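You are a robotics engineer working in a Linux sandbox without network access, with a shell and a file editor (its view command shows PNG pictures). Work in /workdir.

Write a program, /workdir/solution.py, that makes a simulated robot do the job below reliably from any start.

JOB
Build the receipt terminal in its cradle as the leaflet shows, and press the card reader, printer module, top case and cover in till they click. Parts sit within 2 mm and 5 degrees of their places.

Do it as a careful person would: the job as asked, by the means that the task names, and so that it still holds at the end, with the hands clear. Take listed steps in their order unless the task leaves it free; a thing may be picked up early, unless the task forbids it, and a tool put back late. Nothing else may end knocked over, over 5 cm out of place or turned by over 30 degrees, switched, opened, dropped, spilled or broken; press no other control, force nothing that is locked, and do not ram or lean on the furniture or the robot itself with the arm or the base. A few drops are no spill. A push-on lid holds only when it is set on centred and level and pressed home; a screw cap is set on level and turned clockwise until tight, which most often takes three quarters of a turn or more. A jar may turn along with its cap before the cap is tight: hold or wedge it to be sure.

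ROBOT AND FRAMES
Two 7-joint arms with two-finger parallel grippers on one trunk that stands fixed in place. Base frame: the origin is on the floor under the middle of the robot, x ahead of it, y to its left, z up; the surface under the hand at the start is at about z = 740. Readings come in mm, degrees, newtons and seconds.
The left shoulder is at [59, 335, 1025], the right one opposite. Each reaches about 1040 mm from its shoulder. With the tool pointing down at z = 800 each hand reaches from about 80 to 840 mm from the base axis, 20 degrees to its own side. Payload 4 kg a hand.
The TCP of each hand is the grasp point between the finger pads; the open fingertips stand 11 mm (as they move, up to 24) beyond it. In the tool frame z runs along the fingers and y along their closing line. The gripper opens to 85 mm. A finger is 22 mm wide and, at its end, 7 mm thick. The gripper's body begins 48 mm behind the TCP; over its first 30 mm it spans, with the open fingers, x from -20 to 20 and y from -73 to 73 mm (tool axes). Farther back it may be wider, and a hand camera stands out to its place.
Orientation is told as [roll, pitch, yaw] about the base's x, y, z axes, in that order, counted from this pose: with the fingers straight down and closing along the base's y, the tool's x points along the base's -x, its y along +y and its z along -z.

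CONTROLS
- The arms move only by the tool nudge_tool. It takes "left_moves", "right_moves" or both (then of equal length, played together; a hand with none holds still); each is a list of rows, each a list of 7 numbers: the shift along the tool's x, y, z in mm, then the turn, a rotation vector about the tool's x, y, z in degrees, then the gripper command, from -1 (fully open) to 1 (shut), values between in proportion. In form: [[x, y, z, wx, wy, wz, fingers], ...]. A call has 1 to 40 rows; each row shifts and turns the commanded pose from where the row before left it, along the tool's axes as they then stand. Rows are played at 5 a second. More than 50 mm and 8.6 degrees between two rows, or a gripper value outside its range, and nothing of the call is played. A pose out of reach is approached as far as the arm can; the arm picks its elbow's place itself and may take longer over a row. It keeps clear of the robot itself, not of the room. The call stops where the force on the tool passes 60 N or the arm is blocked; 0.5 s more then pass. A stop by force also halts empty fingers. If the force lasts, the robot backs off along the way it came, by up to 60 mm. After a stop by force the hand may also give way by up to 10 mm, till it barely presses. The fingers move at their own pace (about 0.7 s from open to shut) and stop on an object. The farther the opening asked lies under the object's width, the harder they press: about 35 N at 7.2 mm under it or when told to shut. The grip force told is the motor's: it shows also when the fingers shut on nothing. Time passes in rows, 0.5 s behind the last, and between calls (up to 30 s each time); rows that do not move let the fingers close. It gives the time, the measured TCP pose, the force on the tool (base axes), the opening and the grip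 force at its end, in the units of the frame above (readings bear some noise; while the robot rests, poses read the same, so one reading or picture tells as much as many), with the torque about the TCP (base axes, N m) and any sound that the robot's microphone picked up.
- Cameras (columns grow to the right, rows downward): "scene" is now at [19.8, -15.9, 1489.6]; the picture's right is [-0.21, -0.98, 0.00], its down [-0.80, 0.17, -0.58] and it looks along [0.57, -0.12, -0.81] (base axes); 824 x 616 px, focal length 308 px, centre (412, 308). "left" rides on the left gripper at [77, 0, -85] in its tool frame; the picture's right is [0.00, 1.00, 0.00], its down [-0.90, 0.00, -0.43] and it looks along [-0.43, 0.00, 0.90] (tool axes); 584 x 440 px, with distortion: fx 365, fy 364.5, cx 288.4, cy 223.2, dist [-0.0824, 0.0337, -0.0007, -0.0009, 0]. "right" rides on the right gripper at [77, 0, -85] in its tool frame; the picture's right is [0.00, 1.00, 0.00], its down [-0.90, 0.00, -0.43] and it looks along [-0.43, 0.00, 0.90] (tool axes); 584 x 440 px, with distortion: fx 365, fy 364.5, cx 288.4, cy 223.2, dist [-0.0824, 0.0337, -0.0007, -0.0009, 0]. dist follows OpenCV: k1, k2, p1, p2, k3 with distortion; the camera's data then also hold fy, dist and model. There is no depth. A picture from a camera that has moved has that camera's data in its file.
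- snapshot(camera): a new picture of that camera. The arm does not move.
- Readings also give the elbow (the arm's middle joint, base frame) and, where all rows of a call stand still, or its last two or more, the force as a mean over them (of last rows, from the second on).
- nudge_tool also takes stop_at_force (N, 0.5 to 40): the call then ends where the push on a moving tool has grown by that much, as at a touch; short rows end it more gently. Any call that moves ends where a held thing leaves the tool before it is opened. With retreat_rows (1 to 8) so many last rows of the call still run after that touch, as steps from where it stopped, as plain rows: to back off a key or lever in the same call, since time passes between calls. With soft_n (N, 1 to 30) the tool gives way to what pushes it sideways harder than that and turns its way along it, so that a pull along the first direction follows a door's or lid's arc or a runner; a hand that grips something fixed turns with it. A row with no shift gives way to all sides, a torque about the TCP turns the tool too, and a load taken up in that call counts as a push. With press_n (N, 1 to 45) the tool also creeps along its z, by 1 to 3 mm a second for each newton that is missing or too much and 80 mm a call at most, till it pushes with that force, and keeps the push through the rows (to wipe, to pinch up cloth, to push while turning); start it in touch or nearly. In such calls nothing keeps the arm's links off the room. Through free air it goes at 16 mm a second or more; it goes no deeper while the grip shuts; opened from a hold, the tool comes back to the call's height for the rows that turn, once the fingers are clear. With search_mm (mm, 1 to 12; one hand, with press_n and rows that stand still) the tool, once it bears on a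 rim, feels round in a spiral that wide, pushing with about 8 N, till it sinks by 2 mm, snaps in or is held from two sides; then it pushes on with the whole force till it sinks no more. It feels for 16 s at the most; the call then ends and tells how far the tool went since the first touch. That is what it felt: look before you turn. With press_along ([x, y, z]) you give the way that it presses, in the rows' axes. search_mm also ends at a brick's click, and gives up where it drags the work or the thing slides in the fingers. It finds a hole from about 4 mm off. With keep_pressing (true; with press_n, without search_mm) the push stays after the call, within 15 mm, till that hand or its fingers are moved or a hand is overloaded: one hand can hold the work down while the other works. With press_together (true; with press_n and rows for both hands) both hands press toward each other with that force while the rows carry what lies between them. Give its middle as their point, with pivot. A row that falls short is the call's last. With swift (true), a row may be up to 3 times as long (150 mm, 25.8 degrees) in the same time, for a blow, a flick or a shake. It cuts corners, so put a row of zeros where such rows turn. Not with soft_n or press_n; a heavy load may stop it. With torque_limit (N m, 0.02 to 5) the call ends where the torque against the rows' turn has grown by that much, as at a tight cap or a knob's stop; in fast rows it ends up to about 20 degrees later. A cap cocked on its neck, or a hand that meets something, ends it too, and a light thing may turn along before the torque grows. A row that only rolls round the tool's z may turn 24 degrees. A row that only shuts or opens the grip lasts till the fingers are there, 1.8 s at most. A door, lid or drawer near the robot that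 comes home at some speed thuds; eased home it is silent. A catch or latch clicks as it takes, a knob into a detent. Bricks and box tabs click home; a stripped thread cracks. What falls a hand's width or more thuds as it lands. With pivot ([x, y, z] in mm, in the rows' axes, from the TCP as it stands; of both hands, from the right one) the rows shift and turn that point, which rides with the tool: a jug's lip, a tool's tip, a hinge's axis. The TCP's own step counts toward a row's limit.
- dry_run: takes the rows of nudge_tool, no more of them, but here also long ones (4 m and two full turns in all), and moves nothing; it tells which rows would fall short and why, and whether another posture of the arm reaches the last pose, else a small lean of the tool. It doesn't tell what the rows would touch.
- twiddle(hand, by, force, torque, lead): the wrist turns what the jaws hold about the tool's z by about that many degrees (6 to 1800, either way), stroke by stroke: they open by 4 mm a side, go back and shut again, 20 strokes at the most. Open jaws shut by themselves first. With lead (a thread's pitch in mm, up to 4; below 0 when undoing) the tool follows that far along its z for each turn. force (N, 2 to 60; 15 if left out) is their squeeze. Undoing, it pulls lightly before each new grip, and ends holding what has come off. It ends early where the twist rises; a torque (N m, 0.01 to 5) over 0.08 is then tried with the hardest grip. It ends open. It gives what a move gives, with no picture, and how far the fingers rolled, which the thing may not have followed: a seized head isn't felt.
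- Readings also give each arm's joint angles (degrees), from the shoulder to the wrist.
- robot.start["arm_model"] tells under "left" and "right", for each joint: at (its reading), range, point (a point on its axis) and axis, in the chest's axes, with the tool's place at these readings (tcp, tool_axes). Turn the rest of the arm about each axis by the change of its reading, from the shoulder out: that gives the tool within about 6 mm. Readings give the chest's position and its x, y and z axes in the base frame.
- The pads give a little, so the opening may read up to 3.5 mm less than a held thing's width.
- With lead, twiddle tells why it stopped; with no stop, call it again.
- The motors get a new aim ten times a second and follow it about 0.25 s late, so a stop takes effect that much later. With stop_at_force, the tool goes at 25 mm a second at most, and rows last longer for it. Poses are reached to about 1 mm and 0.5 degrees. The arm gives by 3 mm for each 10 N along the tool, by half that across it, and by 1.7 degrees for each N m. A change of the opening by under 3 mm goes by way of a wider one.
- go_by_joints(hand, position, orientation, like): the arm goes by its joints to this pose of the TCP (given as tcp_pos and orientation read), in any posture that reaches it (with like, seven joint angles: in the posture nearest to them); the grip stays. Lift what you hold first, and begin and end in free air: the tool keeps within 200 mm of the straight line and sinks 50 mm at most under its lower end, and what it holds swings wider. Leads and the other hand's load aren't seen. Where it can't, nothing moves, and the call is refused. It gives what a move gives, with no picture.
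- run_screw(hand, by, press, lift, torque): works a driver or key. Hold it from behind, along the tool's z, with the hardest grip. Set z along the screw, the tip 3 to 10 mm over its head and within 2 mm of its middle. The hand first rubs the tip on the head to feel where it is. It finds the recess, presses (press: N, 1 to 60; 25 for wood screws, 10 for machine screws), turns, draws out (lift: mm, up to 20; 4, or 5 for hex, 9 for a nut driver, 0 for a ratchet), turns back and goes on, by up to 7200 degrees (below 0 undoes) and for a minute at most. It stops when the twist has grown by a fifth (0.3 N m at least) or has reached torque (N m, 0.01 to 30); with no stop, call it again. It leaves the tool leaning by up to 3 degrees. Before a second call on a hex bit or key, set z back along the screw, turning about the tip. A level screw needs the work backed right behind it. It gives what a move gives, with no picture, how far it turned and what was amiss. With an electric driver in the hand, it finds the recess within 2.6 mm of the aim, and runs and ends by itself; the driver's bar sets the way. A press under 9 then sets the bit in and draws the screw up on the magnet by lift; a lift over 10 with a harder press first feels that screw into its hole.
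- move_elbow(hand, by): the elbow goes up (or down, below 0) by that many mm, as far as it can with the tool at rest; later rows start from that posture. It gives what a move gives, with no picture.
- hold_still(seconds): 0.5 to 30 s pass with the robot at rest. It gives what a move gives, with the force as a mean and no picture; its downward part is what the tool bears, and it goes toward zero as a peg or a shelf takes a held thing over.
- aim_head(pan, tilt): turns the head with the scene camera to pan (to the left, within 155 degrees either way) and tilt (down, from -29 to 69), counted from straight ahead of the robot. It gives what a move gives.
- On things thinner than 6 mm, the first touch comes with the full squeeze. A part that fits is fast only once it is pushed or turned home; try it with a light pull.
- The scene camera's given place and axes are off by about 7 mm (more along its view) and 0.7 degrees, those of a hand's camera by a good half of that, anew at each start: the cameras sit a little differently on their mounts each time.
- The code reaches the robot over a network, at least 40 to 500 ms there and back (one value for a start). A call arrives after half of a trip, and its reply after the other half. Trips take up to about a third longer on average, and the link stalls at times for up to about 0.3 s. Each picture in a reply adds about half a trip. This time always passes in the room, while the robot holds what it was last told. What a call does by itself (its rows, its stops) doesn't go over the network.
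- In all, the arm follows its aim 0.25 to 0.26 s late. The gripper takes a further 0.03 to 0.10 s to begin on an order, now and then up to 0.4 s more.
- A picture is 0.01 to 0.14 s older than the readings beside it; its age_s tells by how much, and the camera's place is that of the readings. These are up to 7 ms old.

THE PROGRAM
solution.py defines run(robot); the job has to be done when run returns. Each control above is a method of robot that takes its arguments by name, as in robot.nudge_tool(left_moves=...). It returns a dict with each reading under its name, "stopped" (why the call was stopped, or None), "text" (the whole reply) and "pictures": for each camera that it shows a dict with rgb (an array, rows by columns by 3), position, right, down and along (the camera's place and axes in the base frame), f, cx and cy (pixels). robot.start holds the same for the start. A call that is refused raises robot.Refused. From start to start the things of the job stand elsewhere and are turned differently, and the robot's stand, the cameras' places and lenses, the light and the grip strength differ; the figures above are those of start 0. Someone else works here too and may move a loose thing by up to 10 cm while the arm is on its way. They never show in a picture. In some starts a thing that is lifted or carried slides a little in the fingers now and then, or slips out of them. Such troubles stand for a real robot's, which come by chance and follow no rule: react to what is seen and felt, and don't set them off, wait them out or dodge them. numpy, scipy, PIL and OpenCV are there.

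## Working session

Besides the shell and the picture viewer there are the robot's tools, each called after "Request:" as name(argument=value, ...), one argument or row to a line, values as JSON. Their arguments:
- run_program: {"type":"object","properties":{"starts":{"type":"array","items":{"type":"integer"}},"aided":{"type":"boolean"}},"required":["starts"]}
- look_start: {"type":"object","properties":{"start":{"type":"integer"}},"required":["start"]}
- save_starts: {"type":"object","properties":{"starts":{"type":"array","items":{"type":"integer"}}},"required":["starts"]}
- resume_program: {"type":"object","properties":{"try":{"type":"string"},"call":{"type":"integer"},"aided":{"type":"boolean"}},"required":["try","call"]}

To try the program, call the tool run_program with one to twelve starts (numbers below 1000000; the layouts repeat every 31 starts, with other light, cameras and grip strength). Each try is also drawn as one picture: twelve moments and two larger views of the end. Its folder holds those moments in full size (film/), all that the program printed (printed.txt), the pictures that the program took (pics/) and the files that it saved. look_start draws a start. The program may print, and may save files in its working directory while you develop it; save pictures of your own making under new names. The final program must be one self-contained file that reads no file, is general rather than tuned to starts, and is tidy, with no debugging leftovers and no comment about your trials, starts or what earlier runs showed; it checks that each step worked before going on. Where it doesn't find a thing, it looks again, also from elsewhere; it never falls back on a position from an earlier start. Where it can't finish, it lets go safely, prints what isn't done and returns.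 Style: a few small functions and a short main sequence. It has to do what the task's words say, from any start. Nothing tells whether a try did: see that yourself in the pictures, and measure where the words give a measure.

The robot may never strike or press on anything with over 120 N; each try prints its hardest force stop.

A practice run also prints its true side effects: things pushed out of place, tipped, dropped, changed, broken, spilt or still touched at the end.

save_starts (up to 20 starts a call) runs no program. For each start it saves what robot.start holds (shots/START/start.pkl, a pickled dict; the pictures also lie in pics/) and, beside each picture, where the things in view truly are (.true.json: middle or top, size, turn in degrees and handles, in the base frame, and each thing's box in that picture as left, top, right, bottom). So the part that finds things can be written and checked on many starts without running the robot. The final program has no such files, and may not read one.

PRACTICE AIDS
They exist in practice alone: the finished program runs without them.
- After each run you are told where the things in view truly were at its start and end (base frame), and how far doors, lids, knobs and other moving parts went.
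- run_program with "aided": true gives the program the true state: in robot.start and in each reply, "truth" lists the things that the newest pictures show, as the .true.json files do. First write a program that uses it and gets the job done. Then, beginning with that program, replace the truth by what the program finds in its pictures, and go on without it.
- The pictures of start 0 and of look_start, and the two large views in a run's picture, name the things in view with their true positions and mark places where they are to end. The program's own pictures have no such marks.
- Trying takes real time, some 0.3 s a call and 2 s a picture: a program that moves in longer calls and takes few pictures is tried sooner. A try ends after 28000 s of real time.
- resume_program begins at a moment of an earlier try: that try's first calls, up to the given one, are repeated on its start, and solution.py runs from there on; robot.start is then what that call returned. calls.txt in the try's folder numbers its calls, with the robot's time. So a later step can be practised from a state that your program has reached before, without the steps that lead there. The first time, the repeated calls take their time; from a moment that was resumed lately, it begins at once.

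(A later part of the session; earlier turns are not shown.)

```bash
cd /workdir; cat dev/p6_handle.py; echo ------; cat dev/spy.py; echo -----; cat dev/sum.sh; cat dev/ed.py; cat dev/show.py; cat dev/drop.py
```

```text
# ---------------------------------------------------------------- handling

class Load:
    """A part in a hand; held is its pose in the tool's axes."""

    def __init__(self, bench, part, plan):
        self.bench, self.part, self.hand, self.grip = bench, part, plan.hand, plan.grip
        pictures, scene = [self.hand.look()], bench.scene(part.shape)
        self.check_width()
        spread = 1.5 * ON_PLANE if part.lies_flat() else 3 * FREE
        where, support = fit(pictures, part.shape, part.where, scene, spread)
        if support < 0.38 or gap(where, part.where)[0] > 2.7 * spread[0]:
            raise Trouble(f"the {part.name} does not lie in the fingers as it should")
        self.held = inv(self.hand.tool) @ where
        self.bias = inv(fit(pictures, part.shape, where, scene, FREE)[0]) @ where

    def check_width(self):
        if not self.hand.holds_something() or abs(self.hand.width - self.grip.width) > 4:
            raise Trouble(f"the {self.part.name} is not in the fingers")

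    def where(self):
        return self.hand.tool @ self.held

    def tool_for(self, where):
        return where @ inv(self.held)

    def recheck(self):
        """Look whether the part has slid in the fingers; tells whether it can be made out."""
        pictures, shape, scene = [self.hand.look()], self.part.shape, self.bench.scene(self.part.shape)
        where = self.where()
        fits = (fit(pictures, shape, where, scene, spread) for spread in (FREE, (4, 4, 4, 6, 6, 2)))
        seen, support = max(fits, key=lambda result: result[1] - 0.01 * gap(result[0], where)[0])
        seen = seen @ self.bias
        note("in hand", six(inv(where) @ seen), round(support, 2))
        if support < 0.35:
            return False
        shift, turn = gap(seen, where)
        if where[2, 3] - seen[2, 3] > 1.2 or shift > 2.6 or turn > 3.2:
            where = seen
        self.held = inv(self.hand.tool) @ fit(pictures, shape, where, scene, 0.7 * ON_PLANE)[0]
        return True

    def carry(self, goal, stop, spare=0):
        """Lift the part over the other things and bring it down to this height over the goal; tells if it touches."""
        shape, height = self.part.shape, self.bench.carry_height(self.part) + spare
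        self.hand.move(raised(self.hand.aim, max(height - shape.lowest(self.where()), 0)), step=15)
        self.bench.travel(self.hand, self.tool_for(raised(goal, max(height - shape.lowest(goal), stop))))
        self.check_width()
        return self.hand.creep(self.tool_for(raised(goal, stop)), force=4, step=4)

    def release(self, away):
        """Open the fingers as far as there is room, so that they catch on nothing, and leave in this direction."""
        hand, things = self.hand, self.bench.scene(self.part.shape)[1:]
        self.part.where, hand.load = self.where(), None
        play = max((6, 3.5), key=lambda play: min(clearance(hand.tool, round(hand.width + play), things), 1))
        hand.grip(hand.width + play)
        hand.move(pose(45 * np.array(away)) @ hand.aim, step=8)


def pick(bench, part, plan):
    """Look at the part from straight above, go down on it with care and take it."""
    hand, grip, shape, scene = plan.hand, plan.grip, part.shape, bench.scene(part.shape)
    lift = bench.carry_height(part) - shape.lowest(part.where) + min(tilt_of(part.where), 30)
    hand.opening = min(grip.width + 24, 85)
    part.missed.append(grip)
    bench.travel(hand, raised(part.where @ plan.tool, lift))
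    spread, spare = (3 * ON_PLANE, 6) if part.lies_flat() else (0.7 * FREE, 25)
    where, support = fit([hand.look()], shape, part.where, scene, spread)
    if support < 0.4:
        raise Trouble(f"the {part.name} is not where it was")
    part.where, grasp = where, where @ plan.tool
    play = max((10, 7, 4), key=lambda play: min(clearance(grasp, grip.width + play, scene[1:]), play / 2 - 3))
    hand.opening = min(grip.width + play, 85)
    start = where @ pose(np.multiply(grip.up, ((shape.corners - grip.tips) @ grip.up).max() + spare)) @ plan.tool
    hand.move(start, step=20)
    if play < 10:
        hand.trim(start, 0.6)
    hand.creep(grasp, 6)
    if hand.tool[2, 3] > grasp[2, 3] + 2.5:
        raise Trouble(f"the fingers met something at the {part.name}")
    hand.trim(grasp, 0.9)
    hand.grip(grip.width - 7.5)
    hand.load = Load(bench, part, plan)
    part.missed.pop()
    return hand.load


def put_down(load, place, spare=0):
    """Set the part down on the bench; spare is extra room under it on the way."""
    spare += min(tilt_of(load.where()) + tilt_of(place), 90) / 3
    load.carry(place, 14 + spare, spare)
    if load.recheck():
        load.hand.creep(load.tool_for(raised(place, 10)), force=3, step=3)
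    load.hand.creep(load.tool_for(raised(place, -5)), force=2, step=1.5)
    load.release(-load.hand.tool[:3, 2])
    load.part.where = level_pose(load.part, load.part.where)


def shove(bench, hand, tool, shift, force):
    """Set the shut fingertips down at this pose and push along the shift, with this force at most."""
    hand.opening = 0
    bench.travel(hand, raised(tool, 55))
    if not hand.creep(tool, force=4, step=3):
        hand.creep(pose(shift) @ tool, force, step=1.5)
    hand.move(pose(-3 * unit(shift)) @ hand.aim, raised(pose(-3 * unit(shift)) @ hand.aim, 55), step=10)


def draw_near(bench, part):
    """Where no grip fits, rake the part toward the robot."""
    shape, options = part.shape, []
    middle, corners = apply(part.where, shape.middle), apply(part.where, shape.corners)
    for heading in range(90, 271, 15):
        way = bearing(heading)
        behind = np.r_[(middle + way * np.min((corners - middle) @ way))[:2], corners[:, 2].min() + 2]
        cost, *stroke = shove_plan(bench, behind, heading, 55, bench.scene()[1:])
        room = min(other.clearance(apply(inv(where) @ pose(length * way) @ part.where, shape.points))
                   for other, where in bench.scene(shape)[1:] + bench.backdrop() for length in (25, 50, 75))
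        options.append((cost + abs(heading - 180) / 4 + 5 * max(12 - room, 0), stroke, way))
    cost, stroke, way = min(options, key=lambda option: option[0])
    if cost == np.inf:
        raise Stuck(f"the {part.name} is out of reach")
    note("## shove", round(cost), way.round(2), lean_of(stroke[1]).round())
    shove(bench, *stroke, force=18)
    part.where = pose(60 * way) @ part.where


def lower_in(load, seat):
    """Lower the part to its landing; where it catches, line it up anew, and then try a little to each side."""
    hand, part = load.hand, load.part
    snaps = part.press and part.shape is not READER
    caught = load.carry(seat @ part.landing, part.entry + 5)
    rings = [r * bearing(angle + 45 * (r - 1)) for r in (1, 2) for angle in (180, 0, 90, 270)]
    for shift in [(0, 0, 0), (0, 0, 0), *rings]:
        if caught:
            hand.move(raised(hand.tool, 3), step=5)
        load.check_width()
        if not load.recheck():
            raise Trouble(f"the {part.name} cannot be made out in the fingers")
        landing = pose(shift) @ seat @ part.landing
        height = load.where()[2, 3] - landing[2, 3] - 0.5 if caught else part.entry + 2
        if height > part.entry + 8:
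            break
        hand.trim(load.tool_for(flat(part.slant * min(height / 16, 1), 0, height) @ landing), 0.45)
        hand.creep(load.tool_for(raised(landing, 1 if snaps else -2.5)), force=4, step=1)
        caught = load.where()[2, 3] - landing[2, 3] > (2.5 if snaps else 1.8)
        note("lowered", part.name, np.round(shift[:2], 1), six(inv(seat @ part.landing) @ load.where()), load.bench.clicks() > 0)
        if load.bench.clicks() > 0 or hand.holds_something() and not caught:
            return
    raise Trouble(f"the {part.name} catches on its way in")


def push_till_click(bench, hand, clicks):
    for depth in (6, 14):
        if bench.clicks() < clicks:
            hand.push(depth)
            note("pushed", six(hand.tool), bench.clicks() >= clicks)


def seat_part(load, seat):
    lower_in(load, seat)
    if load.part.press and load.part.shape is not READER:
        push_till_click(load.bench, load.hand, 1)
    load.release((0, 0, 1))


def press_home(bench, part, plan):
    """Press on the part with the shut fingertips until it clicks."""
    hand, clicks = plan.hand, bench.clicks() + 1
    touch = plan.goal @ flat(part.press[0], 0, part.press[1]) @ pose(turn=turn_of(plan.tool)) @ flat(0, 0, -tip_reach(0))
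    hand.opening = 0
    bench.travel(hand, raised(touch, 45))
    hand.move(raised(touch, 24), step=10)
    hand.creep(raised(touch, -3), force=3, step=1.5)
    note("fingertips", six(inv(touch) @ hand.tool), bench.clicks() >= clicks)
    if hand.tool[2, 3] < touch[2, 3] + 9:
        push_till_click(bench, hand, clicks)
    hand.move(raised(hand.aim, 45), step=10)


def nearest_seat(bench, part):
    return min(bench.seats(part), key=lambda seat: gap(seat, part.where)[1])


def near_seat(bench, part, above):
    """Whether the part lies in its place, or up to so much over it."""
    offset = inv(nearest_seat(bench, part)) @ part.where
    x, y, z = apply(offset, part.shape.middle) - part.shape.middle
    return np.hypot(x, y) < 2 + above / 5 and -2 < z < 2 + above and np.linalg.norm(turn_of(offset)) < 4 + 2 * above


def look_into_case(bench, hand, point):
    """Pictures of this point of the case, which is measured anew; an end that rides on the cradle is nudged back in."""
    pictures, scene = bench.views(hand, point, (20, 140), 230), bench.scene(CASE)
    case, support = fit(pictures, CASE, bench.case, scene, 0.6 * ON_PLANE)
    tilted, better = fit(pictures, CASE, raised(bench.cradle, 2), scene, (2, 2, 4, 2.5, 2, 1))
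    if better > support + 0.14:
        end = np.sign(tilted[2, 0])
        for x, y, heading in ((105 * end, 0, 90 + 90 * end), (85 * end, 43, -90), (85 * end, -43, 90)):
            cost, *stroke = shove_plan(bench, apply(bench.cradle, (x, y, 23.5)), heading, -7, scene[1:])
            if cost < 150:
                shove(bench, *stroke, force=6)
        raise Trouble("the case had ridden up on the cradle")
    if support > 0.4 and gap(case, bench.cradle)[0] < 2.5:
        bench.case = case
    return pictures


def inspect(bench, hand, part):
    """Tell whether the part sits in its place."""
    part.where = nearest_seat(bench, part)
    pictures = look_into_case(bench, hand, apply(part.where, (0, 0, part.shape.top)))
    seat = nearest_seat(bench, part)
    part.where, support = fit(pictures, part.shape, seat, bench.scene(part.shape), 1.5 * FREE)
    note("inspect", part.name, six(inv(seat) @ part.where), round(support, 2), "case", six(inv(bench.cradle) @ bench.case))
    return support > 0.4 and near_seat(bench, part, 0)


def free_hands(bench):
    """Leave both hands empty and above the things; what one still carries is set down on a free spot."""
    for hand in bench.hands:
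        hand.settle()
        load, hand.aim = hand.load, hand.tool
        if load and hand.holds_something():
            spare = 0 if abs(hand.width - load.grip.width) < 2 and load.recheck() else 50
            place = min(free_places(bench, load.part), key=lambda place: gap(place, load.where())[1] / 10
                        + awkwardness(bench, hand, load.grip.width, load.tool_for(place), 60))
            put_down(load, place, spare)
        elif load:
            load.part.where, hand.load = load.where(), None
        if hand.holds_something():
            hand.grip(hand.width + 10)
        if hand.aim[2, 3] < 840:
            hand.move(raised(hand.aim, 850 - hand.aim[2, 3]), step=10)


def confirm_last(bench, hand):
    """After a mishap, see that the case and the loose part put in last still sit, and put them back if not."""
    bench.shaken, last = False, next((part for part in bench.parts[::-1] if part.seated), None)
    if last is None or last.press:
        look_into_case(bench, hand, apply(bench.case, (0, 0, 20)))
    elif not inspect(bench, hand, last):
        last.seated = False
        install(bench, last)


def refasten(bench):
    """If a catch has been heard to let go, see to the parts that have clicked before until it takes again."""
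    for part in [part for part in bench.parts[::-1] if part.seated and part.press]:
        if bench.clicks() < 0:
            plan = seating_plan(bench, part, nearest_seat(bench, part))
            if inspect(bench, plan.hand, part):
                press_home(bench, part, plan)
            else:
                part.seated = False
                install(bench, part)
    if bench.clicks() < 0:
        raise Trouble("a part has come loose and does not click again")


def attempt(bench, part):
    """One try at getting the part from where it is to its place, or to a spot from which that will go."""
    refasten(bench)
    locate(bench, part)
    if part.doubts < 2 and near_seat(bench, part, 4 if part.press else 0) or part.press and bench.clicks() > 0:
        plan = seating_plan(bench, part, nearest_seat(bench, part))
        note("## in place", part.name)
    else:
        plan, part.doubts = choose_plan(bench, part), 0
        if plan.cost == np.inf:
            note("## draw near", part.name)
            draw_near(bench, part)
            return False
        note("## plan", part.name, plan.hand.side, round(plan.cost), "Grip", np.round(plan.grip.tips, 1), plan.grip.axis, lean_of(part.where @ plan.tool).round(), lean_of(plan.goal @ plan.tool).round(), "seat" if plan.seats else six(plan.goal))
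        if plan.seats and bench.shaken:
            confirm_last(bench, plan.hand)
        load = pick(bench, part, plan)
        if not plan.seats:
            put_down(load, plan.goal)
            return False
        seat_part(load, plan.goal)
    part.doubts += 1
    if part.press and bench.clicks() < 1:
        press_home(bench, part, plan)
    in_place = inspect(bench, plan.hand, part)
    if not (bench.clicks() > 0 if part.press else in_place):
        raise Trouble(f"the {part.name} does not sit in its place")
    return True


def install(bench, part):
    """Get the part into its place, starting afresh after each thing that goes wrong."""
    for count in range(12):
        try:
            if count:
                free_hands(bench)
            part.seated = attempt(bench, part)
        except Trouble as trouble:
            print(f"Starting again: {trouble}.")
            bench.shaken = True
        if part.seated:
            return
    raise Stuck(f"the {part.name} did not go in")


def run(robot):
    bench = Bench(robot)
    try:
        get_bearings(bench)
        for part in bench.parts:
            install(bench, part)
        print("The terminal is built.")
    except (Stuck, Trouble, robot.Refused) as trouble:
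        print(f"Stopped: {trouble}. Not done: {', '.join(part.name for part in bench.parts if not part.seated)}.")
    try:
        free_hands(bench)
        for hand in bench.hands:
            hand.park()
    except (Trouble, robot.Refused) as trouble:
        print(f"The hands are not parked: {trouble}.")
------


# ======== development harness
import pickle, time, traceback
np.set_printoptions(suppress=True, linewidth=220)
TRUE={'green battery':'battery','main board':'board','keypad':'keypad','display':'display','small paper roll':'roll','card reader':'reader','terminal printer module':'printer','top case':'top case','printer cover':'cover','bottom case':'cradle'}
NAMES={id(v):k for k,v in list(globals().items()) if isinstance(v,Shape)}
LOG=dict(calls=[],pics=[],fits=[],truth={},first={});TR=[]
def six(T): return np.r_[T[:3,3],turn_of(T)].round(2)
def tpose(t): return flat(*t['centre'][:2],740 if t['name']=='bottom case' else t['foot_top_z'][0],t.get('yaw',0)+90)
def note(*a): TR.append(' '.join(str(x) for x in a))
_print=print
def print(*a): _print(*a);note('##',*a)
class Spy:
    def __init__(s,r): s.r=r;s.start=r.start;s.Refused=r.Refused;s.n=0;s.side='left';s.see(r.start)
    def see(s,r):
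        for t in r.get('truth') or []:
            if t['name'] in TRUE: LOG['truth'][TRUE[t['name']]]=t;LOG['first'].setdefault(TRUE[t['name']],t)
    def __getattr__(s,name):
        def call(**k):
            r=getattr(s.r,name)(**k);s.n+=1;s.see(r)
            s.side='left' if 'left_moves' in k else 'right' if 'right_moves' in k else k.get('hand',s.side)
            d=s.side;o={a:b for a,b in k.items() if not a.endswith('_moves')}
            if name=='snapshot': s.truth=r.get('truth')
            elif name!='hold_still' or k['seconds']!=0.5:
                st=r.get('stopped') or ''
                note(s.n,d[0],len(k.get(d+'_moves',[])) or name,*[f'{a[:6]}={b}' for a,b in o.items()],*r.get(d+'_tcp_pos',[]),'|',*r.get(d+'_orientation',[]),'F',*r.get(d+'_force',[]),'w',r.get(d+'_grip_width'),'FORCE' if 'as was asked' in st else st,r.get('heard',''))
                if 'press_n' in k or name=='dry_run': note('   ',[l for l in r['text'].split('\n') if not l.startswith(('left','right','chest','head','t:'))])
            s.last=r;LOG['calls'].append((name,k,{a:b for a,b in r.items() if a not in('pictures','text','truth')}))
            return r
        return call
_look=Hand.look
def look(h):
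    p=_look(h);p.no=len(LOG['pics']);d=h.robot.last['pictures'][h.side]
    LOG['pics'].append(dict(side=h.side,data=dict(d,rgb=cv2.imencode('.png',d['rgb'])[1]),tool=h.tool,width=h.width,C=h.correction,call=h.robot.n,truth=h.robot.truth,force=h.reply.get(h.side+'_mean force')))
    note(h.robot.n,'pic',p.no,h.side,h.tool[:3,3].round(1),'F',h.reply.get(h.side+'_mean force'));return p
Hand.look=look
_fit=fit
def fit(pictures,shape,where,scene,spread,*a,**k):
    W,s=_fit(pictures,shape,where,scene,spread,*a,**k);picture=pictures[0]
    if not QUIET:
        LOG['fits'].append(dict(pic=picture.no,shape=NAMES[id(shape)],start=where,where=W,support=s,spread=spread,scene=[(NAMES[id(a)],b) for a,b in scene]))
        note('   fit',len(LOG['fits'])-1,'pic',picture.no,NAMES[id(shape)],six(inv(where)@W),'s',round(s,2))
    return W,s
QUIET=[]
def quiet(name):
    f=globals().get(name)
    def g(*a,**k):
        QUIET.append(1)
        try: return f(*a,**k)
        finally: QUIET.pop()
    if f: globals()[name]=g
quiet('calibrate');quiet('detect');quiet('detect_askew')
_askew=detect_askew
def detect_askew(pictures,shape,scene,allowed):
    t=time.time();W,m=_askew(pictures,shape,scene,allowed)
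    note('   askewno',len(LOG.get('askew',[])),'pics',pictures[0].no)
    LOG.setdefault('askew',[]).append(dict(pics=[p.no for p in pictures],shape=NAMES[id(shape)],scene=[(NAMES[id(a)],b) for a,b in scene],where=W,merit=m,time=time.time()-t))
    return W,m
main=run
def run(robot):
    try: main(Spy(robot))
    except Exception: print(traceback.format_exc()[-900:])
    pickle.dump(LOG,open('log.pkl','wb'));open('trace.txt','w').write('\n'.join(TR)+'\n')
-----
#!/bin/bash
# compact per-part summary of a run
for d in /workdir/runs/$1*; do echo "== $(basename $d)"; python - $d <<'P'
import sys,re
out=''
for l in open(sys.argv[1]+'/trace.txt'):
    l=re.sub(r'\[ +','[',re.sub(r' +',' ',l.strip()));n=[float(x) for m in re.findall(r'\[([^\]]*)\]',l) for x in m.split()] if not l[:1].isdigit() and not l.startswith('##') else []
    f=lambda *k:','.join(f'{n[i]:.1f}' for i in k)
    if l.startswith('## plan'): w=l.split(' Grip')[0].split();out+=f"\n{w[2][:5]} {w[-2][0]}{w[-1]} {'' if l.endswith('seat') else 'STAGE'+l.split('Grip')[1]}"
    elif l.startswith('## Starting again: dropped on'): pass
    elif l.startswith('##'): out+='\n  '+l
    elif l.startswith('in hand') and (max(map(abs,n[:3]))>.7 or max(map(abs,n[3:]))>1.2 or float(l.split()[-1])<.5): out+=f' SLID({f(0,1,2,3,4,5)} s{l.split()[-1]})'
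    elif l.startswith('askewno'): out+=f" #{l.split()[1]}p{l.split()[3]}"
    elif l.startswith('askew'): out+=f" ASKEW({f(0,1,2,3,4,5) if n else ''} m{l.split()[-1]})"
    elif l.startswith('level'): out+=f' lv{l.split()[-1]}'
    elif l.startswith('lowered'): out+=f' L({f(2,3,4)})'+'!'*l.endswith('True')
    elif l.startswith(('pushed','fingertips')): out+=(f' F({f(2)})' if l[0]=='f' else ' P')+'!'*l.endswith('True')
    elif l.startswith('inspect'): out+=f" I({f(0,1,2)} t{max(map(abs,n[3:6])):.1f} s{l.split('] ')[1].split()[0]} c{f(6,7)})"
    elif l.startswith('spotted') and float(l.split()[-1])<.62 or l.startswith('close') and .45<float(l.split()[-1])<.65: out+='\n  '+l
print(out)
P
done
import glob
def sub(f, old, new):
    s=open(f).read(); assert s.count(old)==1,(f,old,s.count(old)); open(f,'w').write(s.replace(old,new))
def between(f,a,b,new):
    s=open(f).read(); i=s.index(a); j=s.index(b,i) if b else len(s); open(f,'w').write(s[:i]+new+s[j:])
p1,p2,p3,p4,p5,p6=[glob.glob(f'/workdir/dev/p{k}_*.py')[0] for k in range(1,7)]
import sys; sys.path.insert(0,'/workdir/dev')
from logs import *
import sol
def load(run):
    f=glob.glob(f'/workdir/runs/{run}*/log.pkl')[0];L=pickle.load(open(f,'rb'))
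    for e in L['pics']: e['data']['rgb']=cv2.imdecode(e['data']['rgb'],1)
    return L
def fitview(L,k,size=500,edges=True,half=None):
    f=L['fits'][k];e=L['pics'][f['pic']];p=picture(e,e['C'])
    return overlay(p,getattr(sol,f['shape']),f['where'],[(getattr(sol,a),b) for a,b in f['scene']],size,half,f"fit{k} pic{f['pic']} s{f['support']:.2f}",edges)
def picview(L,k,size=500,crop=440):
    im=L['pics'][k]['data']['rgb'][220-crop//2:220+crop//2,292-crop//2:292+crop//2][::-1,::-1]
    im=cv2.resize(im,(size,size),interpolation=cv2.INTER_CUBIC);cv2.putText(im,f'pic{k}',(4,16),0,.5,(255,255,0),1);return im
if __name__=='__main__':
    L=load(sys.argv[1]);ims=[]
    for a in sys.argv[2:]:
        ims.append(fitview(L,int(a[1:])) if a[0]=='f' else fitview(L,int(a[1:]),edges=False) if a[0]=='g' else picview(L,int(a[1:]),crop=440 if a[0]=='p' else 300))
    sheet(ims,'/workdir/v/a.png',min(4,len(ims)) if len(ims)!=6 else 3)


# ======== development: let each part fall once, near its seat
_carry=Load.carry;DROPPED=set();RNG=None
def carry(load,goal,stop,spare=0):
    global RNG
    part,hand=load.part,load.hand
    RNG=RNG or np.random.default_rng(int(abs(hand.tool[0,3])*1000)%9973)
    if part.name not in DROPPED and goal[2,3]>745:
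        DROPPED.add(part.name);h=load.bench.carry_height(part)
        hand.move(raised(hand.aim,max(h-load.where()[2,3],0)),step=15)
        a=RNG.uniform(0,2*np.pi);u=np.array([np.cos(a)*.5,np.sin(a),0]);r=RNG.uniform(0,45)
        at=pose(u*r)@raised(goal,h-goal[2,3])@pose(turn=(RNG.normal(0,3),RNG.normal(0,3),RNG.normal(0,r/2)))
        if not hand.reaches(load.tool_for(at)): at=pose(u*r*.3)@raised(goal,h-goal[2,3])
        load.bench.travel(hand,load.tool_for(at))
        hand.grip(hand.width+7);hand.opening=hand.width
        note('## DROP',part.name,round(r));raise Trouble('dropped on purpose')
    return _carry(load,goal,stop,spare)
Load.carry=carry
```

```bash
cd /workdir; ls runs | tail -20; bash dev/sum.sh 027 | cut -c1-400
```

```text
022_start64
022_start65
022_start66
022_start67
022_start68
022_start69
022_start70
022_start71
022_start72
022_start73
024_start1019
024_start65
024_start69
024_start73
025_start23
025_start69
026_start23
026_start69
027_start23
027_start5
== 027_start23

  ## shove 20 [-1. 0. 0.] [-15. -36. 0.]
  ## DRAWN battery [809. 197.] want [-60. 0.] got [-69. -2. 0.] -167 0
  ## shove 13 [-1. 0. 0.] [-15. -27. 0.]
  ## DRAWN card reader [709. 267.] want [-60. 0.] got [-61. -3. 0.] -12 0
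  ## shove 24 [-0.97 -0.26 0. ] [15. -36. 0.]
  ## DRAWN cover [701. -213.] want [-58. -16.] got [-71. -18. 0.] 11 0
  ## shove 18 [-0.97 -0.26 0. ] [-15. -27. 0.] #0p34 ASKEW(622.7,33.4,740.4,0.9,-0.5,123.5 m0.75) lv0.74
  ## DRAWN printer module [691. 66.] want [-58. -16.] got [-68. -32. 0.] 20 0
  ## LIFTED card reader [1.37 3.86 -13.3 -0.1 0. -0.1 ] 3.1
card l0 
  ## Starting again: the case had ridden up on the cradle.
card l0  L(-0.3,-0.2,0.3) F(0.2)! I(-0.2,0.1,0.3 t0.2 s0.94 c-0.4,0.5)
  ## LIFTED battery [-5.8 -1.07 -14.1 -0.2 0.1 0.8 ] 3.2
batte l3  L(0.3,0.1,11.6) SLID(-0.8,0.1,-0.8,0.3,0.6,0.2 s0.95) L(0.6,0.2,11.6) SLID(-0.7,0.1,-0.8,0.4,0.6,0.1 s0.95) L(0.0,0.5,11.6) SLID(-0.7,0.2,-0.9,0.2,0.5,0.1 s0.96) L(0.7,-0.7,11.4) SLID(-0.8,-0.0,-0.8,-0.1,0.6,0.0 s0.95) L(1.2,0.5,11.5) L(0.2,-0.3,11.5) SLID(-0.8,0.2,-0.8,0.5,0.6,0.1 s0.95) L(-1.5,-1.6,14.7)
  ## Starting again: the battery catches on its way in.
batte l0 
  ## Starting again: the case had ridden up on the cradle.
batte l0  L(0.5,-0.0,-0.2) I(-0.5,-0.4,0.8 t1.4 s0.9 c-0.3,0.6)
main l0  SLID(-1.1,-0.1,-1.0,-0.1,0.5,0.1 s0.71) L(-1.1,0.1,-0.4) I(-0.4,0.4,-0.1 t0.5 s0.78 c0.1,0.6)
  ## LIFTED printer module [-1.95 -0.84 -11.8 0.4 -0.3 -0.3 ] 3.2
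print r0 
  ## Starting again: the case had ridden up on the cradle.
print r0  I(-0.5,0.5,0.4 t0.5 s0.77 c-0.5,0.3) L(0.6,0.3,1.2) P! I(0.9,-0.2,0.8 t1.4 s0.67 c-0.1,0.1)
  ## LIFTED keypad [4.04 2.27 -20.9 -0.1 -0.1 -0.1 ] 0.1
keypa r0  L(0.9,0.3,6.0) L(-0.7,-0.1,0.8) I(-0.2,-0.4,0.9 t1.1 s0.83 c-0.6,0.5)
displ l0  L(1.6,-0.1,6.7) L(0.7,-0.3,6.5) L(-0.5,-0.0,0.3) I(-0.3,-0.0,0.5 t0.4 s0.87 c-0.5,0.6)
top r0  L(0.9,-0.2,1.1) P! I(-0.4,0.3,0.2 t0.1 s0.88 c0.8,0.2)
paper r0  L(-0.0,0.3,-0.1) I(-0.2,-0.2,0.3 t0.4 s0.96 c0.8,0.3)
cover r0  SLID(-1.3,-0.4,1.0,0.0,0.8,0.0 s0.85) L(-0.8,-0.4,1.2) P! I(-0.0,-0.3,0.2 t0.3 s0.92 c0.0,-0.0)
  ## The terminal is built.
== 027_start5

  ## shove 24 [-0.97 -0.26 0. ] [-15. -36. 0.]
  ## DRAWN paper roll [862. 177.] want [-58. -16.] got [-68. -24. 0.] 1 0
  ## shove 103 [-0.97 -0.26 0. ] [0. -36. 0.] #0p25 ASKEW(634.4,-221.6,740.5,-1.7,-0.5,-166.6 m0.69) lv0.68
  ## DRAWN printer module [707. -197.] want [-58. -16.] got [-72. -24. 0.] -13 0
  ## shove 18 [-1. 0. 0.] [0. -36. 0.]
  ## DRAWN cover [699. -338.] want [-60. 0.] got [-63. 12. 0.] 10 0
  ## shove 13 [-1. 0. 0.] [-15. -27. 0.]
  close card reader [637.45 79.31 740. 0. 0. 162.61] 0.53 #1p35 ASKEW(641.0,90.6,740.7,-0.9,-0.1,162.9 m0.89) lv0.89
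  ## DRAWN card reader [698. 77.] want [-60. 0.] got [-57. 13. 0.] 10 0
  ## LIFTED card reader [1.45 4.41 -12.2 0.2 0.3 -0.2 ] 3.1
card l0 
  ## Starting again: the case had ridden up on the cradle.
card l0  SLID(0.2,0.2,-2.1,0.5,0.3,-0.0 s0.93) L(-0.2,-0.3,0.8) F(0.1)! I(-0.2,-0.0,0.7 t0.2 s0.93 c0.6,0.3)
  ## LIFTED battery [-4.46 -1.52 -9.7 -0.4 0.1 0.5 ] 3.1
batte l0  SLID(0.6,-0.6,-0.8,-0.7,-0.1,-0.3 s0.9) L(-0.6,-1.0,0.3) I(-0.3,-0.6,0.1 t0.5 s0.89 c-0.1,0.6)
main l0  L(0.2,0.8,-0.3) I(0.2,0.3,0.2 t1.0 s0.74 c0.6,0.5)
  ## LIFTED printer module [0.59 -2.82 -11.3 -0.1 0.2 0. ] 3.4
  close printer module [634.86 -221.41 740. -0. -0. -166.42] 0.62
print r0 
  ## Starting again: the case had ridden up on the cradle.
  close printer module [634.92 -221.26 740. -0. -0. -166.45] 0.61 #2p70 ASKEW(634.5,-221.5,740.7,-1.3,-0.5,-166.5 m0.68) lv0.67
print r0  I(-0.5,0.4,0.4 t0.5 s0.76 c-0.5,0.0) L(-0.2,0.6,0.8) P! I(1.0,0.0,1.5 t1.4 s0.68 c-0.2,0.2)
  ## LIFTED keypad [3.89 2.9 -21.2 -0.1 -0.2 -0.1 ] 0.4
keypa r0  L(0.4,-0.5,0.2) I(0.1,-0.1,0.5 t1.1 s0.87 c-0.1,0.4)
displ r0  L(-0.2,-1.0,0.1) I(-0.4,-0.4,1.1 t0.2 s0.86 c-0.6,-0.3)
top r0  L(-1.1,1.5,0.7) P! I(-0.4,0.0,0.8 t0.1 s0.85 c0.1,0.5)
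paper l15  L(1.0,-1.6,1.0) I(-0.1,-1.6,1.1 t0.3 s0.97 c-0.4,1.2)
cover r0 
  ## Starting again: the fingers met something at the cover.
cover r5  I(-0.1,-1.8,0.3 t0.8 s0.99 c0.0,0.2) SLID(0.4,1.0,0.7,-1.1,-0.3,-0.0 s0.85) L(0.3,0.3,15.4) SLID(-0.1,-1.1,0.5,-0.2,0.1,-0.1 s0.81) L(1.3,0.7,4.0) L(-0.2,0.2,3.8) L(1.7,0.9,3.7) SLID(0.0,0.7,0.3,-0.2,-0.4,-0.0 s0.79) L(-0.1,1.0,3.5) L(1.1,-4.6,3.9) SLID(-0.1,1.6,0.7,-1.1,-0.0,-0.1 s0.79) L(-0.4,-1.7,3.2) L(1.1,1.8,3.9) L(-1.1,0.9,3.6) L(1.8,-1.3,4.6)
  ## Starting again: the cover catches on its way in. SLID(0.3,2.0,0.7,-1.3,-0.2,0.0 s0.85) I(-0.1,-0.6,1.6 t0.3 s0.9 c-0.4,-0.1) F(-1.0) P!
cover r5  I(-0.1,-1.8,0.2 t0.6 s0.97 c-0.3,-0.6) SLID(-0.1,1.4,0.4,-0.7,0.2,-0.1 s0.87) L(0.6,0.3,4.0)! I(0.1,-0.3,0.3 t0.7 s0.91 c-0.4,-0.8)
  ## The terminal is built.
```

```bash
cd /workdir; grep -n "plan cover" -A110 runs/027_start5/trace.txt | cut -c1-200 | sed -n 1,150p
```

```text
659:## plan cover right 0 Grip [ 0  0 26] 1 [ 0. -0.  0.] [ 0. -0.  0.] seat
660-558 r 21 635.6 -327.1 872.9 | 0.1 0.2 160.6 F 0.5 -0.8 -0.7 w 56.0  
661-560 pic 111 right [ 635.7 -327.1  872.9] F [-0.16, -0.06, 0.03]
662-   fit 125 pic 111 COVER [ 0.09  0.13  0.    0.    0.   -0.11] s 0.87
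663-561 r 4 635.7 -323.4 800.7 | 0.1 0.1 160.3 F 0.6 0.1 0.4 w 42.1  
664-562 r 1 636.1 -328.3 805.1 | -0.4 -0.4 160.3 F -0.4 0.6 -0.4 w 42.1  
665-563 r 8 stop_a=6 635.8 -329.4 793.0 | -0.3 -0.4 160.3 F -0.6 -0.3 -0.7 w 42.1  
666-## Starting again: the fingers met something at the cover.
667-566 r 6 636.6 -328.6 850.5 | -0.3 -0.4 160.3 F -0.5 0.5 0.4 w 42.1  
668-567 r 6 651.5 -318.3 871.6 | 0.4 0.1 -153.9 F -0.1 -0.1 -0.1 w 85.4  
669-569 pic 112 right [ 651.5 -318.4  871.5] F [0.1, 0.13, -0.18]
670-570 r 15 621.7 -316.6 870.8 | 0.3 0.1 -34.0 F 0.5 0.2 -0.3 w 85.4  
671-572 pic 113 right [ 621.8 -316.4  870.8] F [0.07, -0.09, -0.05]
672-   fit 126 pic 112 COVER [ 0.03 -0.07  0.    0.    0.    0.06] s 0.88
673-   fit 127 pic 112 COVER [0.04 0.07 0.   0.   0.   0.04] s 0.54
674-close cover [ 635.75 -326.39  740.      0.      0.    160.53] 0.9
675:## plan cover right 5 Grip [ 0  0 26] 0 [ 0. -0.  0.] [ 0. -0.  0.] seat
676-573 r 13 687.5 -73.3 905.1 | -0.3 -0.3 -133.0 F 0.1 0.3 -0.6 w 85.4  
677-575 pic 114 right [687.6 -73.4 905.2] F [0.34, -0.25, -0.31]
678-576 r 15 650.0 -84.3 907.7 | -0.2 -0.3 -13.2 F -0.8 1.0 -0.2 w 85.4  
679-578 pic 115 right [650.  -84.2 907.9] F [0.18, 0.16, 0.0]
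680-   fit 128 pic 114 CASE [ 0.38 -0.97  0.    0.    0.    0.69] s 0.78
681-   fit 129 pic 114 CASE [-0.17  0.13 -1.08 -0.43  0.44  0.31] s 0.77
682-   fit 130 pic 114 ROLL [-0.14 -1.8   0.29 -0.25  0.   -0.82] s 0.99
683-inspect paper roll [-0.14 -1.8   0.29 -0.25  0.   -0.82] 0.99 case [0.01 0.22 0.   0.   0.   0.31]
684-579 r 35 635.4 -326.9 871.6 | 0.2 -0.2 70.7 F 0.7 0.2 0.1 w 36.5  
685-581 pic 116 right [ 635.4 -326.9  871.5] F [0.15, -0.03, -0.16]
686-   fit 131 pic 116 COVER [ 0.16 -0.19  0.    0.    0.   -0.05] s 0.8
687-582 r 4 637.4 -326.4 804.4 | 0.0 0.2 70.3 F 0.4 -0.4 0.9 w 21.7  
688-583 r 8 stop_a=6 636.5 -325.6 790.7 | -0.1 0.1 70.4 F 0.6 -0.8 -0.7 w 21.7  
689-584 r 1 635.3 -326.7 790.2 | -0.2 0.1 70.3 F -0.2 -0.9 0.2 w 21.7  
690-585 r 1 635.2 -326.7 790.3 | 0.3 0.1 70.3 F 0.0 0.3 -0.6 w 12.0  
691-587 pic 117 right [ 635.2 -326.7  790.3] F [0.43, -0.44, -0.02]
692-   fit 132 pic 117 COVER [-0.64 -0.51  0.    0.    0.   -0.02] s 0.78
693-   fit 133 pic 117 COVER [-0.25 -0.42 -0.    0.65  1.03  0.03] s 0.79
694-588 r 6 634.8 -327.3 875.7 | 0.2 0.1 70.4 F -0.4 0.8 -0.4 w 12.0  
695-589 r 25 665.5 -87.4 874.3 | 0.3 0.2 -90.7 F 0.9 -0.6 0.0 w 12.0  
696-590 r 7 stop_a=4 665.5 -88.1 850.1 | 0.3 0.2 -90.2 F 0.8 -0.4 -0.8 w 12.0  
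697-592 pic 118 right [665.6 -88.1 850.3] F [0.1, 0.07, -0.51]
698-   fit 134 pic 118 COVER [ 0.17  0.54  0.67 -0.47  0.77 -0.01] s 0.85
699-   fit 135 pic 118 COVER [ 0.12  0.53  0.74 -0.6   1.03  0.01] s 0.84
700-in hand [ 0.43  0.96  0.66 -1.12 -0.27 -0.02] 0.85
701-   fit 136 pic 118 COVER [ 0.29  0.49  0.   -0.   -0.    0.02] s 0.81
702-593 r 1 665.5 -88.1 845.1 | 0.2 0.2 -90.7 F 0.0 -0.3 -0.5 w 12.0  
703-594 r 1 667.3 -90.0 847.3 | 0.8 0.1 -90.7 F 0.8 -0.2 -1.0 w 12.0  
704-595 r 1 665.9 -88.3 845.6 | 0.0 0.0 -90.3 F 0.4 -0.2 -1.8 w 12.0  
705-596 r 1 666.7 -88.6 846.3 | 0.4 -0.1 -90.3 F -0.4 0.2 -0.9 w 12.0  
706-597 r 26 stop_a=4 665.1 -88.6 835.7 | 0.5 0.1 -90.6 F -0.4 -0.6 -0.1 w 12.0 FORCE 
707-lowered cover [0 0] [ 0.32  0.27 15.4  -0.   -0.2  -0.07] False
708-598 r 1 664.8 -88.7 839.2 | 0.5 0.2 -90.6 F 0.4 0.9 0.0 w 12.0  
709-600 pic 119 right [664.7 -88.8 838.8] F [0.01, 0.0, -0.36]
710-   fit 137 pic 119 COVER [-0.29 -1.14  0.52 -0.1   0.72 -0.11] s 0.75
711-   fit 138 pic 119 COVER [-0.4  -1.52  0.48  0.41  1.12 -0.13] s 0.81
712-in hand [-0.14 -1.1   0.48 -0.24  0.08 -0.15] 0.81
713-   fit 139 pic 119 COVER [-0.18 -1.55  0.   -0.    0.   -0.13] s 0.82
714-601 r 1 666.0 -87.3 837.6 | 0.5 0.1 -90.6 F 1.3 -0.9 0.1 w 12.0  
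715-602 r 1 667.3 -87.7 837.9 | 0.0 0.3 -90.1 F -0.8 0.3 -1.6 w 12.0  
716-603 r 1 665.8 -87.2 838.5 | 0.3 -0.4 -90.6 F -0.2 0.4 -0.9 w 12.0  
717-604 r 1 666.8 -87.5 838.6 | 0.1 0.2 -90.1 F -0.6 0.1 -0.6 w 12.0  
718-605 r 18 stop_a=4 666.3 -86.6 824.3 | 0.5 0.1 -90.7 F 0.4 0.7 0.5 w 12.0 FORCE 
719-lowered cover [0 0] [ 1.32  0.73  4.   -0.   -0.2  -0.31] False
720-606 r 1 665.4 -87.7 826.2 | 0.5 0.2 -90.7 F -0.2 0.6 -0.8 w 12.0  
721-608 pic 120 right [665.6 -87.4 826.7] F [-0.07, -0.27, -0.33]
722-   fit 140 pic 120 COVER [0.12 0.   0.4  0.38 0.7  0.11] s 0.79
723-   fit 141 pic 120 COVER [0.04 0.   0.44 0.45 1.   0.1 ] s 0.79
724-in hand [ 0.37  0.43  0.4  -0.26 -0.33  0.08] 0.79
725-   fit 142 pic 120 COVER [ 0.22 -0.12  0.    0.   -0.    0.06] s 0.8
726-609 r 1 665.1 -87.4 824.9 | 0.2 0.3 -90.6 F 1.1 0.1 -0.5 w 12.0  
727-610 r 1 664.9 -86.8 826.5 | 0.2 -0.2 -90.4 F 0.9 -0.7 0.1 w 12.0  
728-611 r 1 664.6 -87.2 826.1 | 0.5 0.3 -90.3 F 1.1 0.6 0.1 w 12.0  
729-612 r 5 stop_a=4 664.5 -87.2 824.1 | 0.5 0.3 -90.3 F 2.5 1.5 0.3 w 12.0 FORCE 
730-lowered cover [-1.  0.] [-0.24  0.17  3.79  0.2  -0.2   0.15] False
731-613 r 1 664.6 -89.0 825.6 | 0.6 0.3 -90.3 F 3.2 0.2 -1.1 w 12.0  
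732-615 pic 121 right [664.6 -89.  825.6] F [2.65, 0.17, -1.08]
733-   fit 143 pic 121 COVER [-0.17  0.13  0.37  0.4   0.67  0.02] s 0.92
734-   fit 144 pic 121 COVER [-0.23  0.16  0.4   0.47  0.93  0.  ] s 0.92
735-in hand [ 0.02  0.59  0.4  -0.18 -0.11 -0.03] 0.92
736-   fit 145 pic 121 COVER [-0.06  0.03  0.    0.    0.    0.02] s 0.92
737-616 r 1 666.1 -86.0 826.9 | -0.1 -0.1 -90.9 F 0.7 -0.4 0.4 w 12.0  
738-617 r 1 666.8 -87.2 825.9 | 0.4 -0.2 -90.4 F -0.3 0.5 0.2 w 12.0  
739-618 r 1 666.1 -87.2 824.7 | 0.5 0.3 -90.4 F 0.4 0.6 -0.6 w 12.0  
740-619 r 4 stop_a=4 666.8 -86.2 824.0 | 0.2 -0.1 -90.4 F -0.4 -0.1 -0.2 w 12.0 FORCE 
741-lowered cover [1. 0.] [ 1.73  0.87  3.71 -0.2   0.1   0.08] False
742-620 r 1 666.4 -85.5 827.2 | 0.2 0.0 -90.4 F 0.8 -0.1 -0.7 w 12.0  
743-622 pic 122 right [666.4 -85.5 827. ] F [-0.26, -0.03, -0.4]
744-   fit 146 pic 122 COVER [-0.24  0.3   0.29  0.41  0.66  0.  ] s 0.79
745-   fit 147 pic 122 COVER [-0.3   0.32  0.32  0.47  0.93 -0.01] s 0.79
746-in hand [ 0.02  0.73  0.29 -0.24 -0.37 -0.02] 0.79
747-   fit 148 pic 122 COVER [-0.11  0.17  0.    0.    0.    0.03] s 0.79
748-623 r 1 665.8 -87.3 826.4 | 0.3 0.5 -90.4 F -0.1 -0.3 0.1 w 12.0  
749-624 r 1 665.3 -86.3 826.7 | 0.2 0.0 -90.4 F 0.4 -0.2 -0.5 w 12.0  
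750-625 r 6 stop_a=4 664.9 -86.1 823.8 | 0.4 -0.2 -90.7 F 2.4 0.2 2.6 w 12.0  
751-lowered cover [0. 1.] [-0.12  1.04  3.51 -0.3  -0.1  -0.19] False
752-626 r 2 664.5 -86.7 825.7 | 0.7 -0.2 -90.9 F 3.4 -0.7 -1.6 w 12.0  
753-628 pic 123 right [664.4 -86.5 825.8] F [3.17, -0.12, -1.37]
754-   fit 149 pic 123 COVER [ 0.2  -0.07  0.42  0.39  0.55  0.05] s 0.79
755-   fit 150 pic 123 COVER [ 0.15 -0.05  0.45  0.44  0.79  0.05] s 0.79
756-in hand [ 0.46  0.36  0.42 -0.26 -0.49  0.02] 0.79
757-   fit 151 pic 123 COVER [ 0.26 -0.22  0.    0.    0.    0.07] s 0.78
758-629 r 1 664.4 -86.9 826.0 | 0.3 0.3 -90.5 F 2.6 2.1 -0.1 w 12.0  
759-630 r 1 664.5 -87.1 826.1 | 0.2 0.4 -90.6 F 1.2 4.4 -0.1 w 12.0  
760-631 r 1 664.9 -87.1 825.4 | 0.2 0.2 -90.7 F 1.1 3.6 -0.3 w 12.0  
761-632 r 1 665.0 -87.2 825.3 | 0.2 0.2 -90.7 F 0.1 4.2 2.2 w 12.0  
762-633 r 5 stop_a=4 665.9 -91.5 824.2 | 0.3 -0.2 -90.6 F -0.3 -0.1 0.4 w 12.0 FORCE 
763-lowered cover [-0. -1.] [ 1.09 -4.57  3.91 -0.3   0.   -0.02] False
764-634 r 1 666.9 -91.5 827.1 | 0.3 -0.2 -90.7 F 0.6 0.1 0.1 w 12.0  
765-636 pic 124 right [666.8 -91.5 827.2] F [0.05, -0.05, -0.26]
766-   fit 152 pic 124 COVER [-0.23  0.96  0.61 -0.3   0.63 -0.06] s 0.76
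767-   fit 153 pic 124 COVER [-0.31  1.19  0.74 -0.43  1.02 -0.04] s 0.79
768-in hand [-0.06  1.61  0.73 -1.08 -0.01 -0.06] 0.79
769-   fit 154 pic 124 COVER [-0.17  0.03  0.   -0.   -0.   -0.06] s 0.82
770-637 r 1 665.0 -88.4 827.0 | 0.3 -0.2 -90.2 F 1.0 0.2 0.7 w 12.0  
771-638 r 1 664.5 -88.7 827.1 | 0.6 0.2 -90.6 F 1.9 -1.3 0.6 w 12.0  
772-639 r 6 stop_a=4 664.5 -88.7 823.5 | 0.4 -0.1 -90.3 F 3.1 -0.3 0.0 w 12.0 FORCE 
773-lowered cover [-1.4 -1.4] [-0.39 -1.67  3.21 -0.2  -0.1   0.22] False
774-640 r 1 662.8 -89.4 827.7 | 0.4 -0.1 -90.5 F 2.8 -1.0 0.1 w 12.0  pop
775-642 pic 125 right [662.9 -89.4 827.7] F [3.19, -0.43, -0.59]
776-   fit 155 pic 125 COVER [0.05 0.18 0.37 0.43 0.46 0.02] s 0.92
777-   fit 156 pic 125 COVER [0.01 0.19 0.39 0.5  0.64 0.01] s 0.92
778-in hand [ 0.3   0.6   0.37 -0.21 -0.58 -0.01] 0.92
779-   fit 157 pic 125 COVER [0.09 0.06 0.   0.   0.   0.03] s 0.92
780-643 r 2 665.9 -85.6 825.9 | -0.1 0.0 -90.5 F 0.9 0.2 -0.7 w 12.0  
781-644 r 1 668.3 -85.7 827.5 | 0.5 0.4 -90.5 F 0.0 0.1 0.0 w 12.0  
782-645 r 1 666.8 -86.4 828.3 | -0.1 0.0 -90.5 F 0.0 0.9 -1.2 w 12.0  
783-646 r 1 667.2 -85.3 825.5 | 0.4 -0.1 -90.5 F 0.5 0.2 1.1 w 12.0  
784-647 r 5 stop_a=4 665.7 -85.5 824.2 | 0.7 0.1 -90.9 F 1.1 0.4 2.8 w 12.0  
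785-lowered cover [1.4 1.4] [ 1.11  1.77  3.9  -0.   -0.4  -0.36] False
--
854:## plan cover right 5 Grip [ 0  0 26] 0 [ 0. -0.  0.] [ 0. -0.  0.] seat
855-698 l 13 400.6 438.9 958.2 | -0.2 0.2 40.3 F -0.7 -0.4 -0.2 w 84.9  
856-699 r 12 685.2 -74.5 904.6 | 0.2 -0.4 -133.2 F 1.0 -0.5 -0.3 w 85.3  
857-700 r 1 686.9 -74.3 906.5 | -0.1 0.1 -133.2 F 0.8 0.1 0.3 w 85.3  
858-702 pic 134 right [686.7 -74.4 906.5] F [-0.01, -0.09, 0.12]
859-703 r 15 654.6 -86.8 907.6 | 0.1 -0.2 -13.2 F -0.2 0.4 0.2 w 85.3  
860-704 r 1 650.9 -84.3 907.6 | 0.2 0.3 -13.4 F 0.5 0.4 0.6 w 85.3  
861-706 pic 135 right [650.9 -84.4 907.6] F [-0.04, -0.29, -0.07]
862-   fit 175 pic 134 CASE [ 0.08 -0.47  0.    0.    0.    0.48] s 0.72
863-   fit 176 pic 134 CASE [-0.34 -0.98 -1.83 -1.08  0.11  0.1 ] s 0.76
864-   fit 177 pic 134 ROLL [-0.14 -1.82  0.2  -0.25 -0.   -0.63] s 0.97
865-inspect paper roll [-0.14 -1.82  0.2  -0.25 -0.   -0.63] 0.97 case [-0.32 -0.63  0.    0.    0.    0.17]
866-707 r 10 360.4 11.7 873.1 | -0.1 -0.1 -90.5 F -0.2 0.1 0.4 w 36.9  
867-708 r 1 365.9 11.0 876.1 | -0.2 -0.2 -90.0 F 0.3 0.1 -0.1 w 36.9  
868-710 pic 136 right [366.   11.3 876.2] F [0.2, 0.32, -0.2]
869-   fit 178 pic 136 COVER [-0.27 -0.04  0.    0.    0.    0.09] s 0.9
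870-711 r 4 367.2 10.1 804.9 | 0.2 -0.2 -90.0 F -0.7 0.4 -0.5 w 21.6  
871-712 r 8 stop_a=6 368.6 10.0 790.1 | 0.2 -0.2 -90.0 F 0.1 0.0 0.1 w 21.6  
872-713 r 1 364.8 9.9 789.2 | 0.3 0.3 -90.0 F -0.2 0.8 0.0 w 21.6  
873-714 r 1 364.3 11.4 790.8 | -0.3 0.0 -90.0 F 0.4 0.0 0.5 w 21.6  
874-715 r 1 363.7 11.0 789.6 | 0.2 -0.2 -90.0 F 0.0 -0.3 -0.1 w 21.6  
875-716 r 1 363.8 11.0 789.8 | 0.2 -0.1 -90.0 F 0.0 0.9 -0.3 w 11.9  
```

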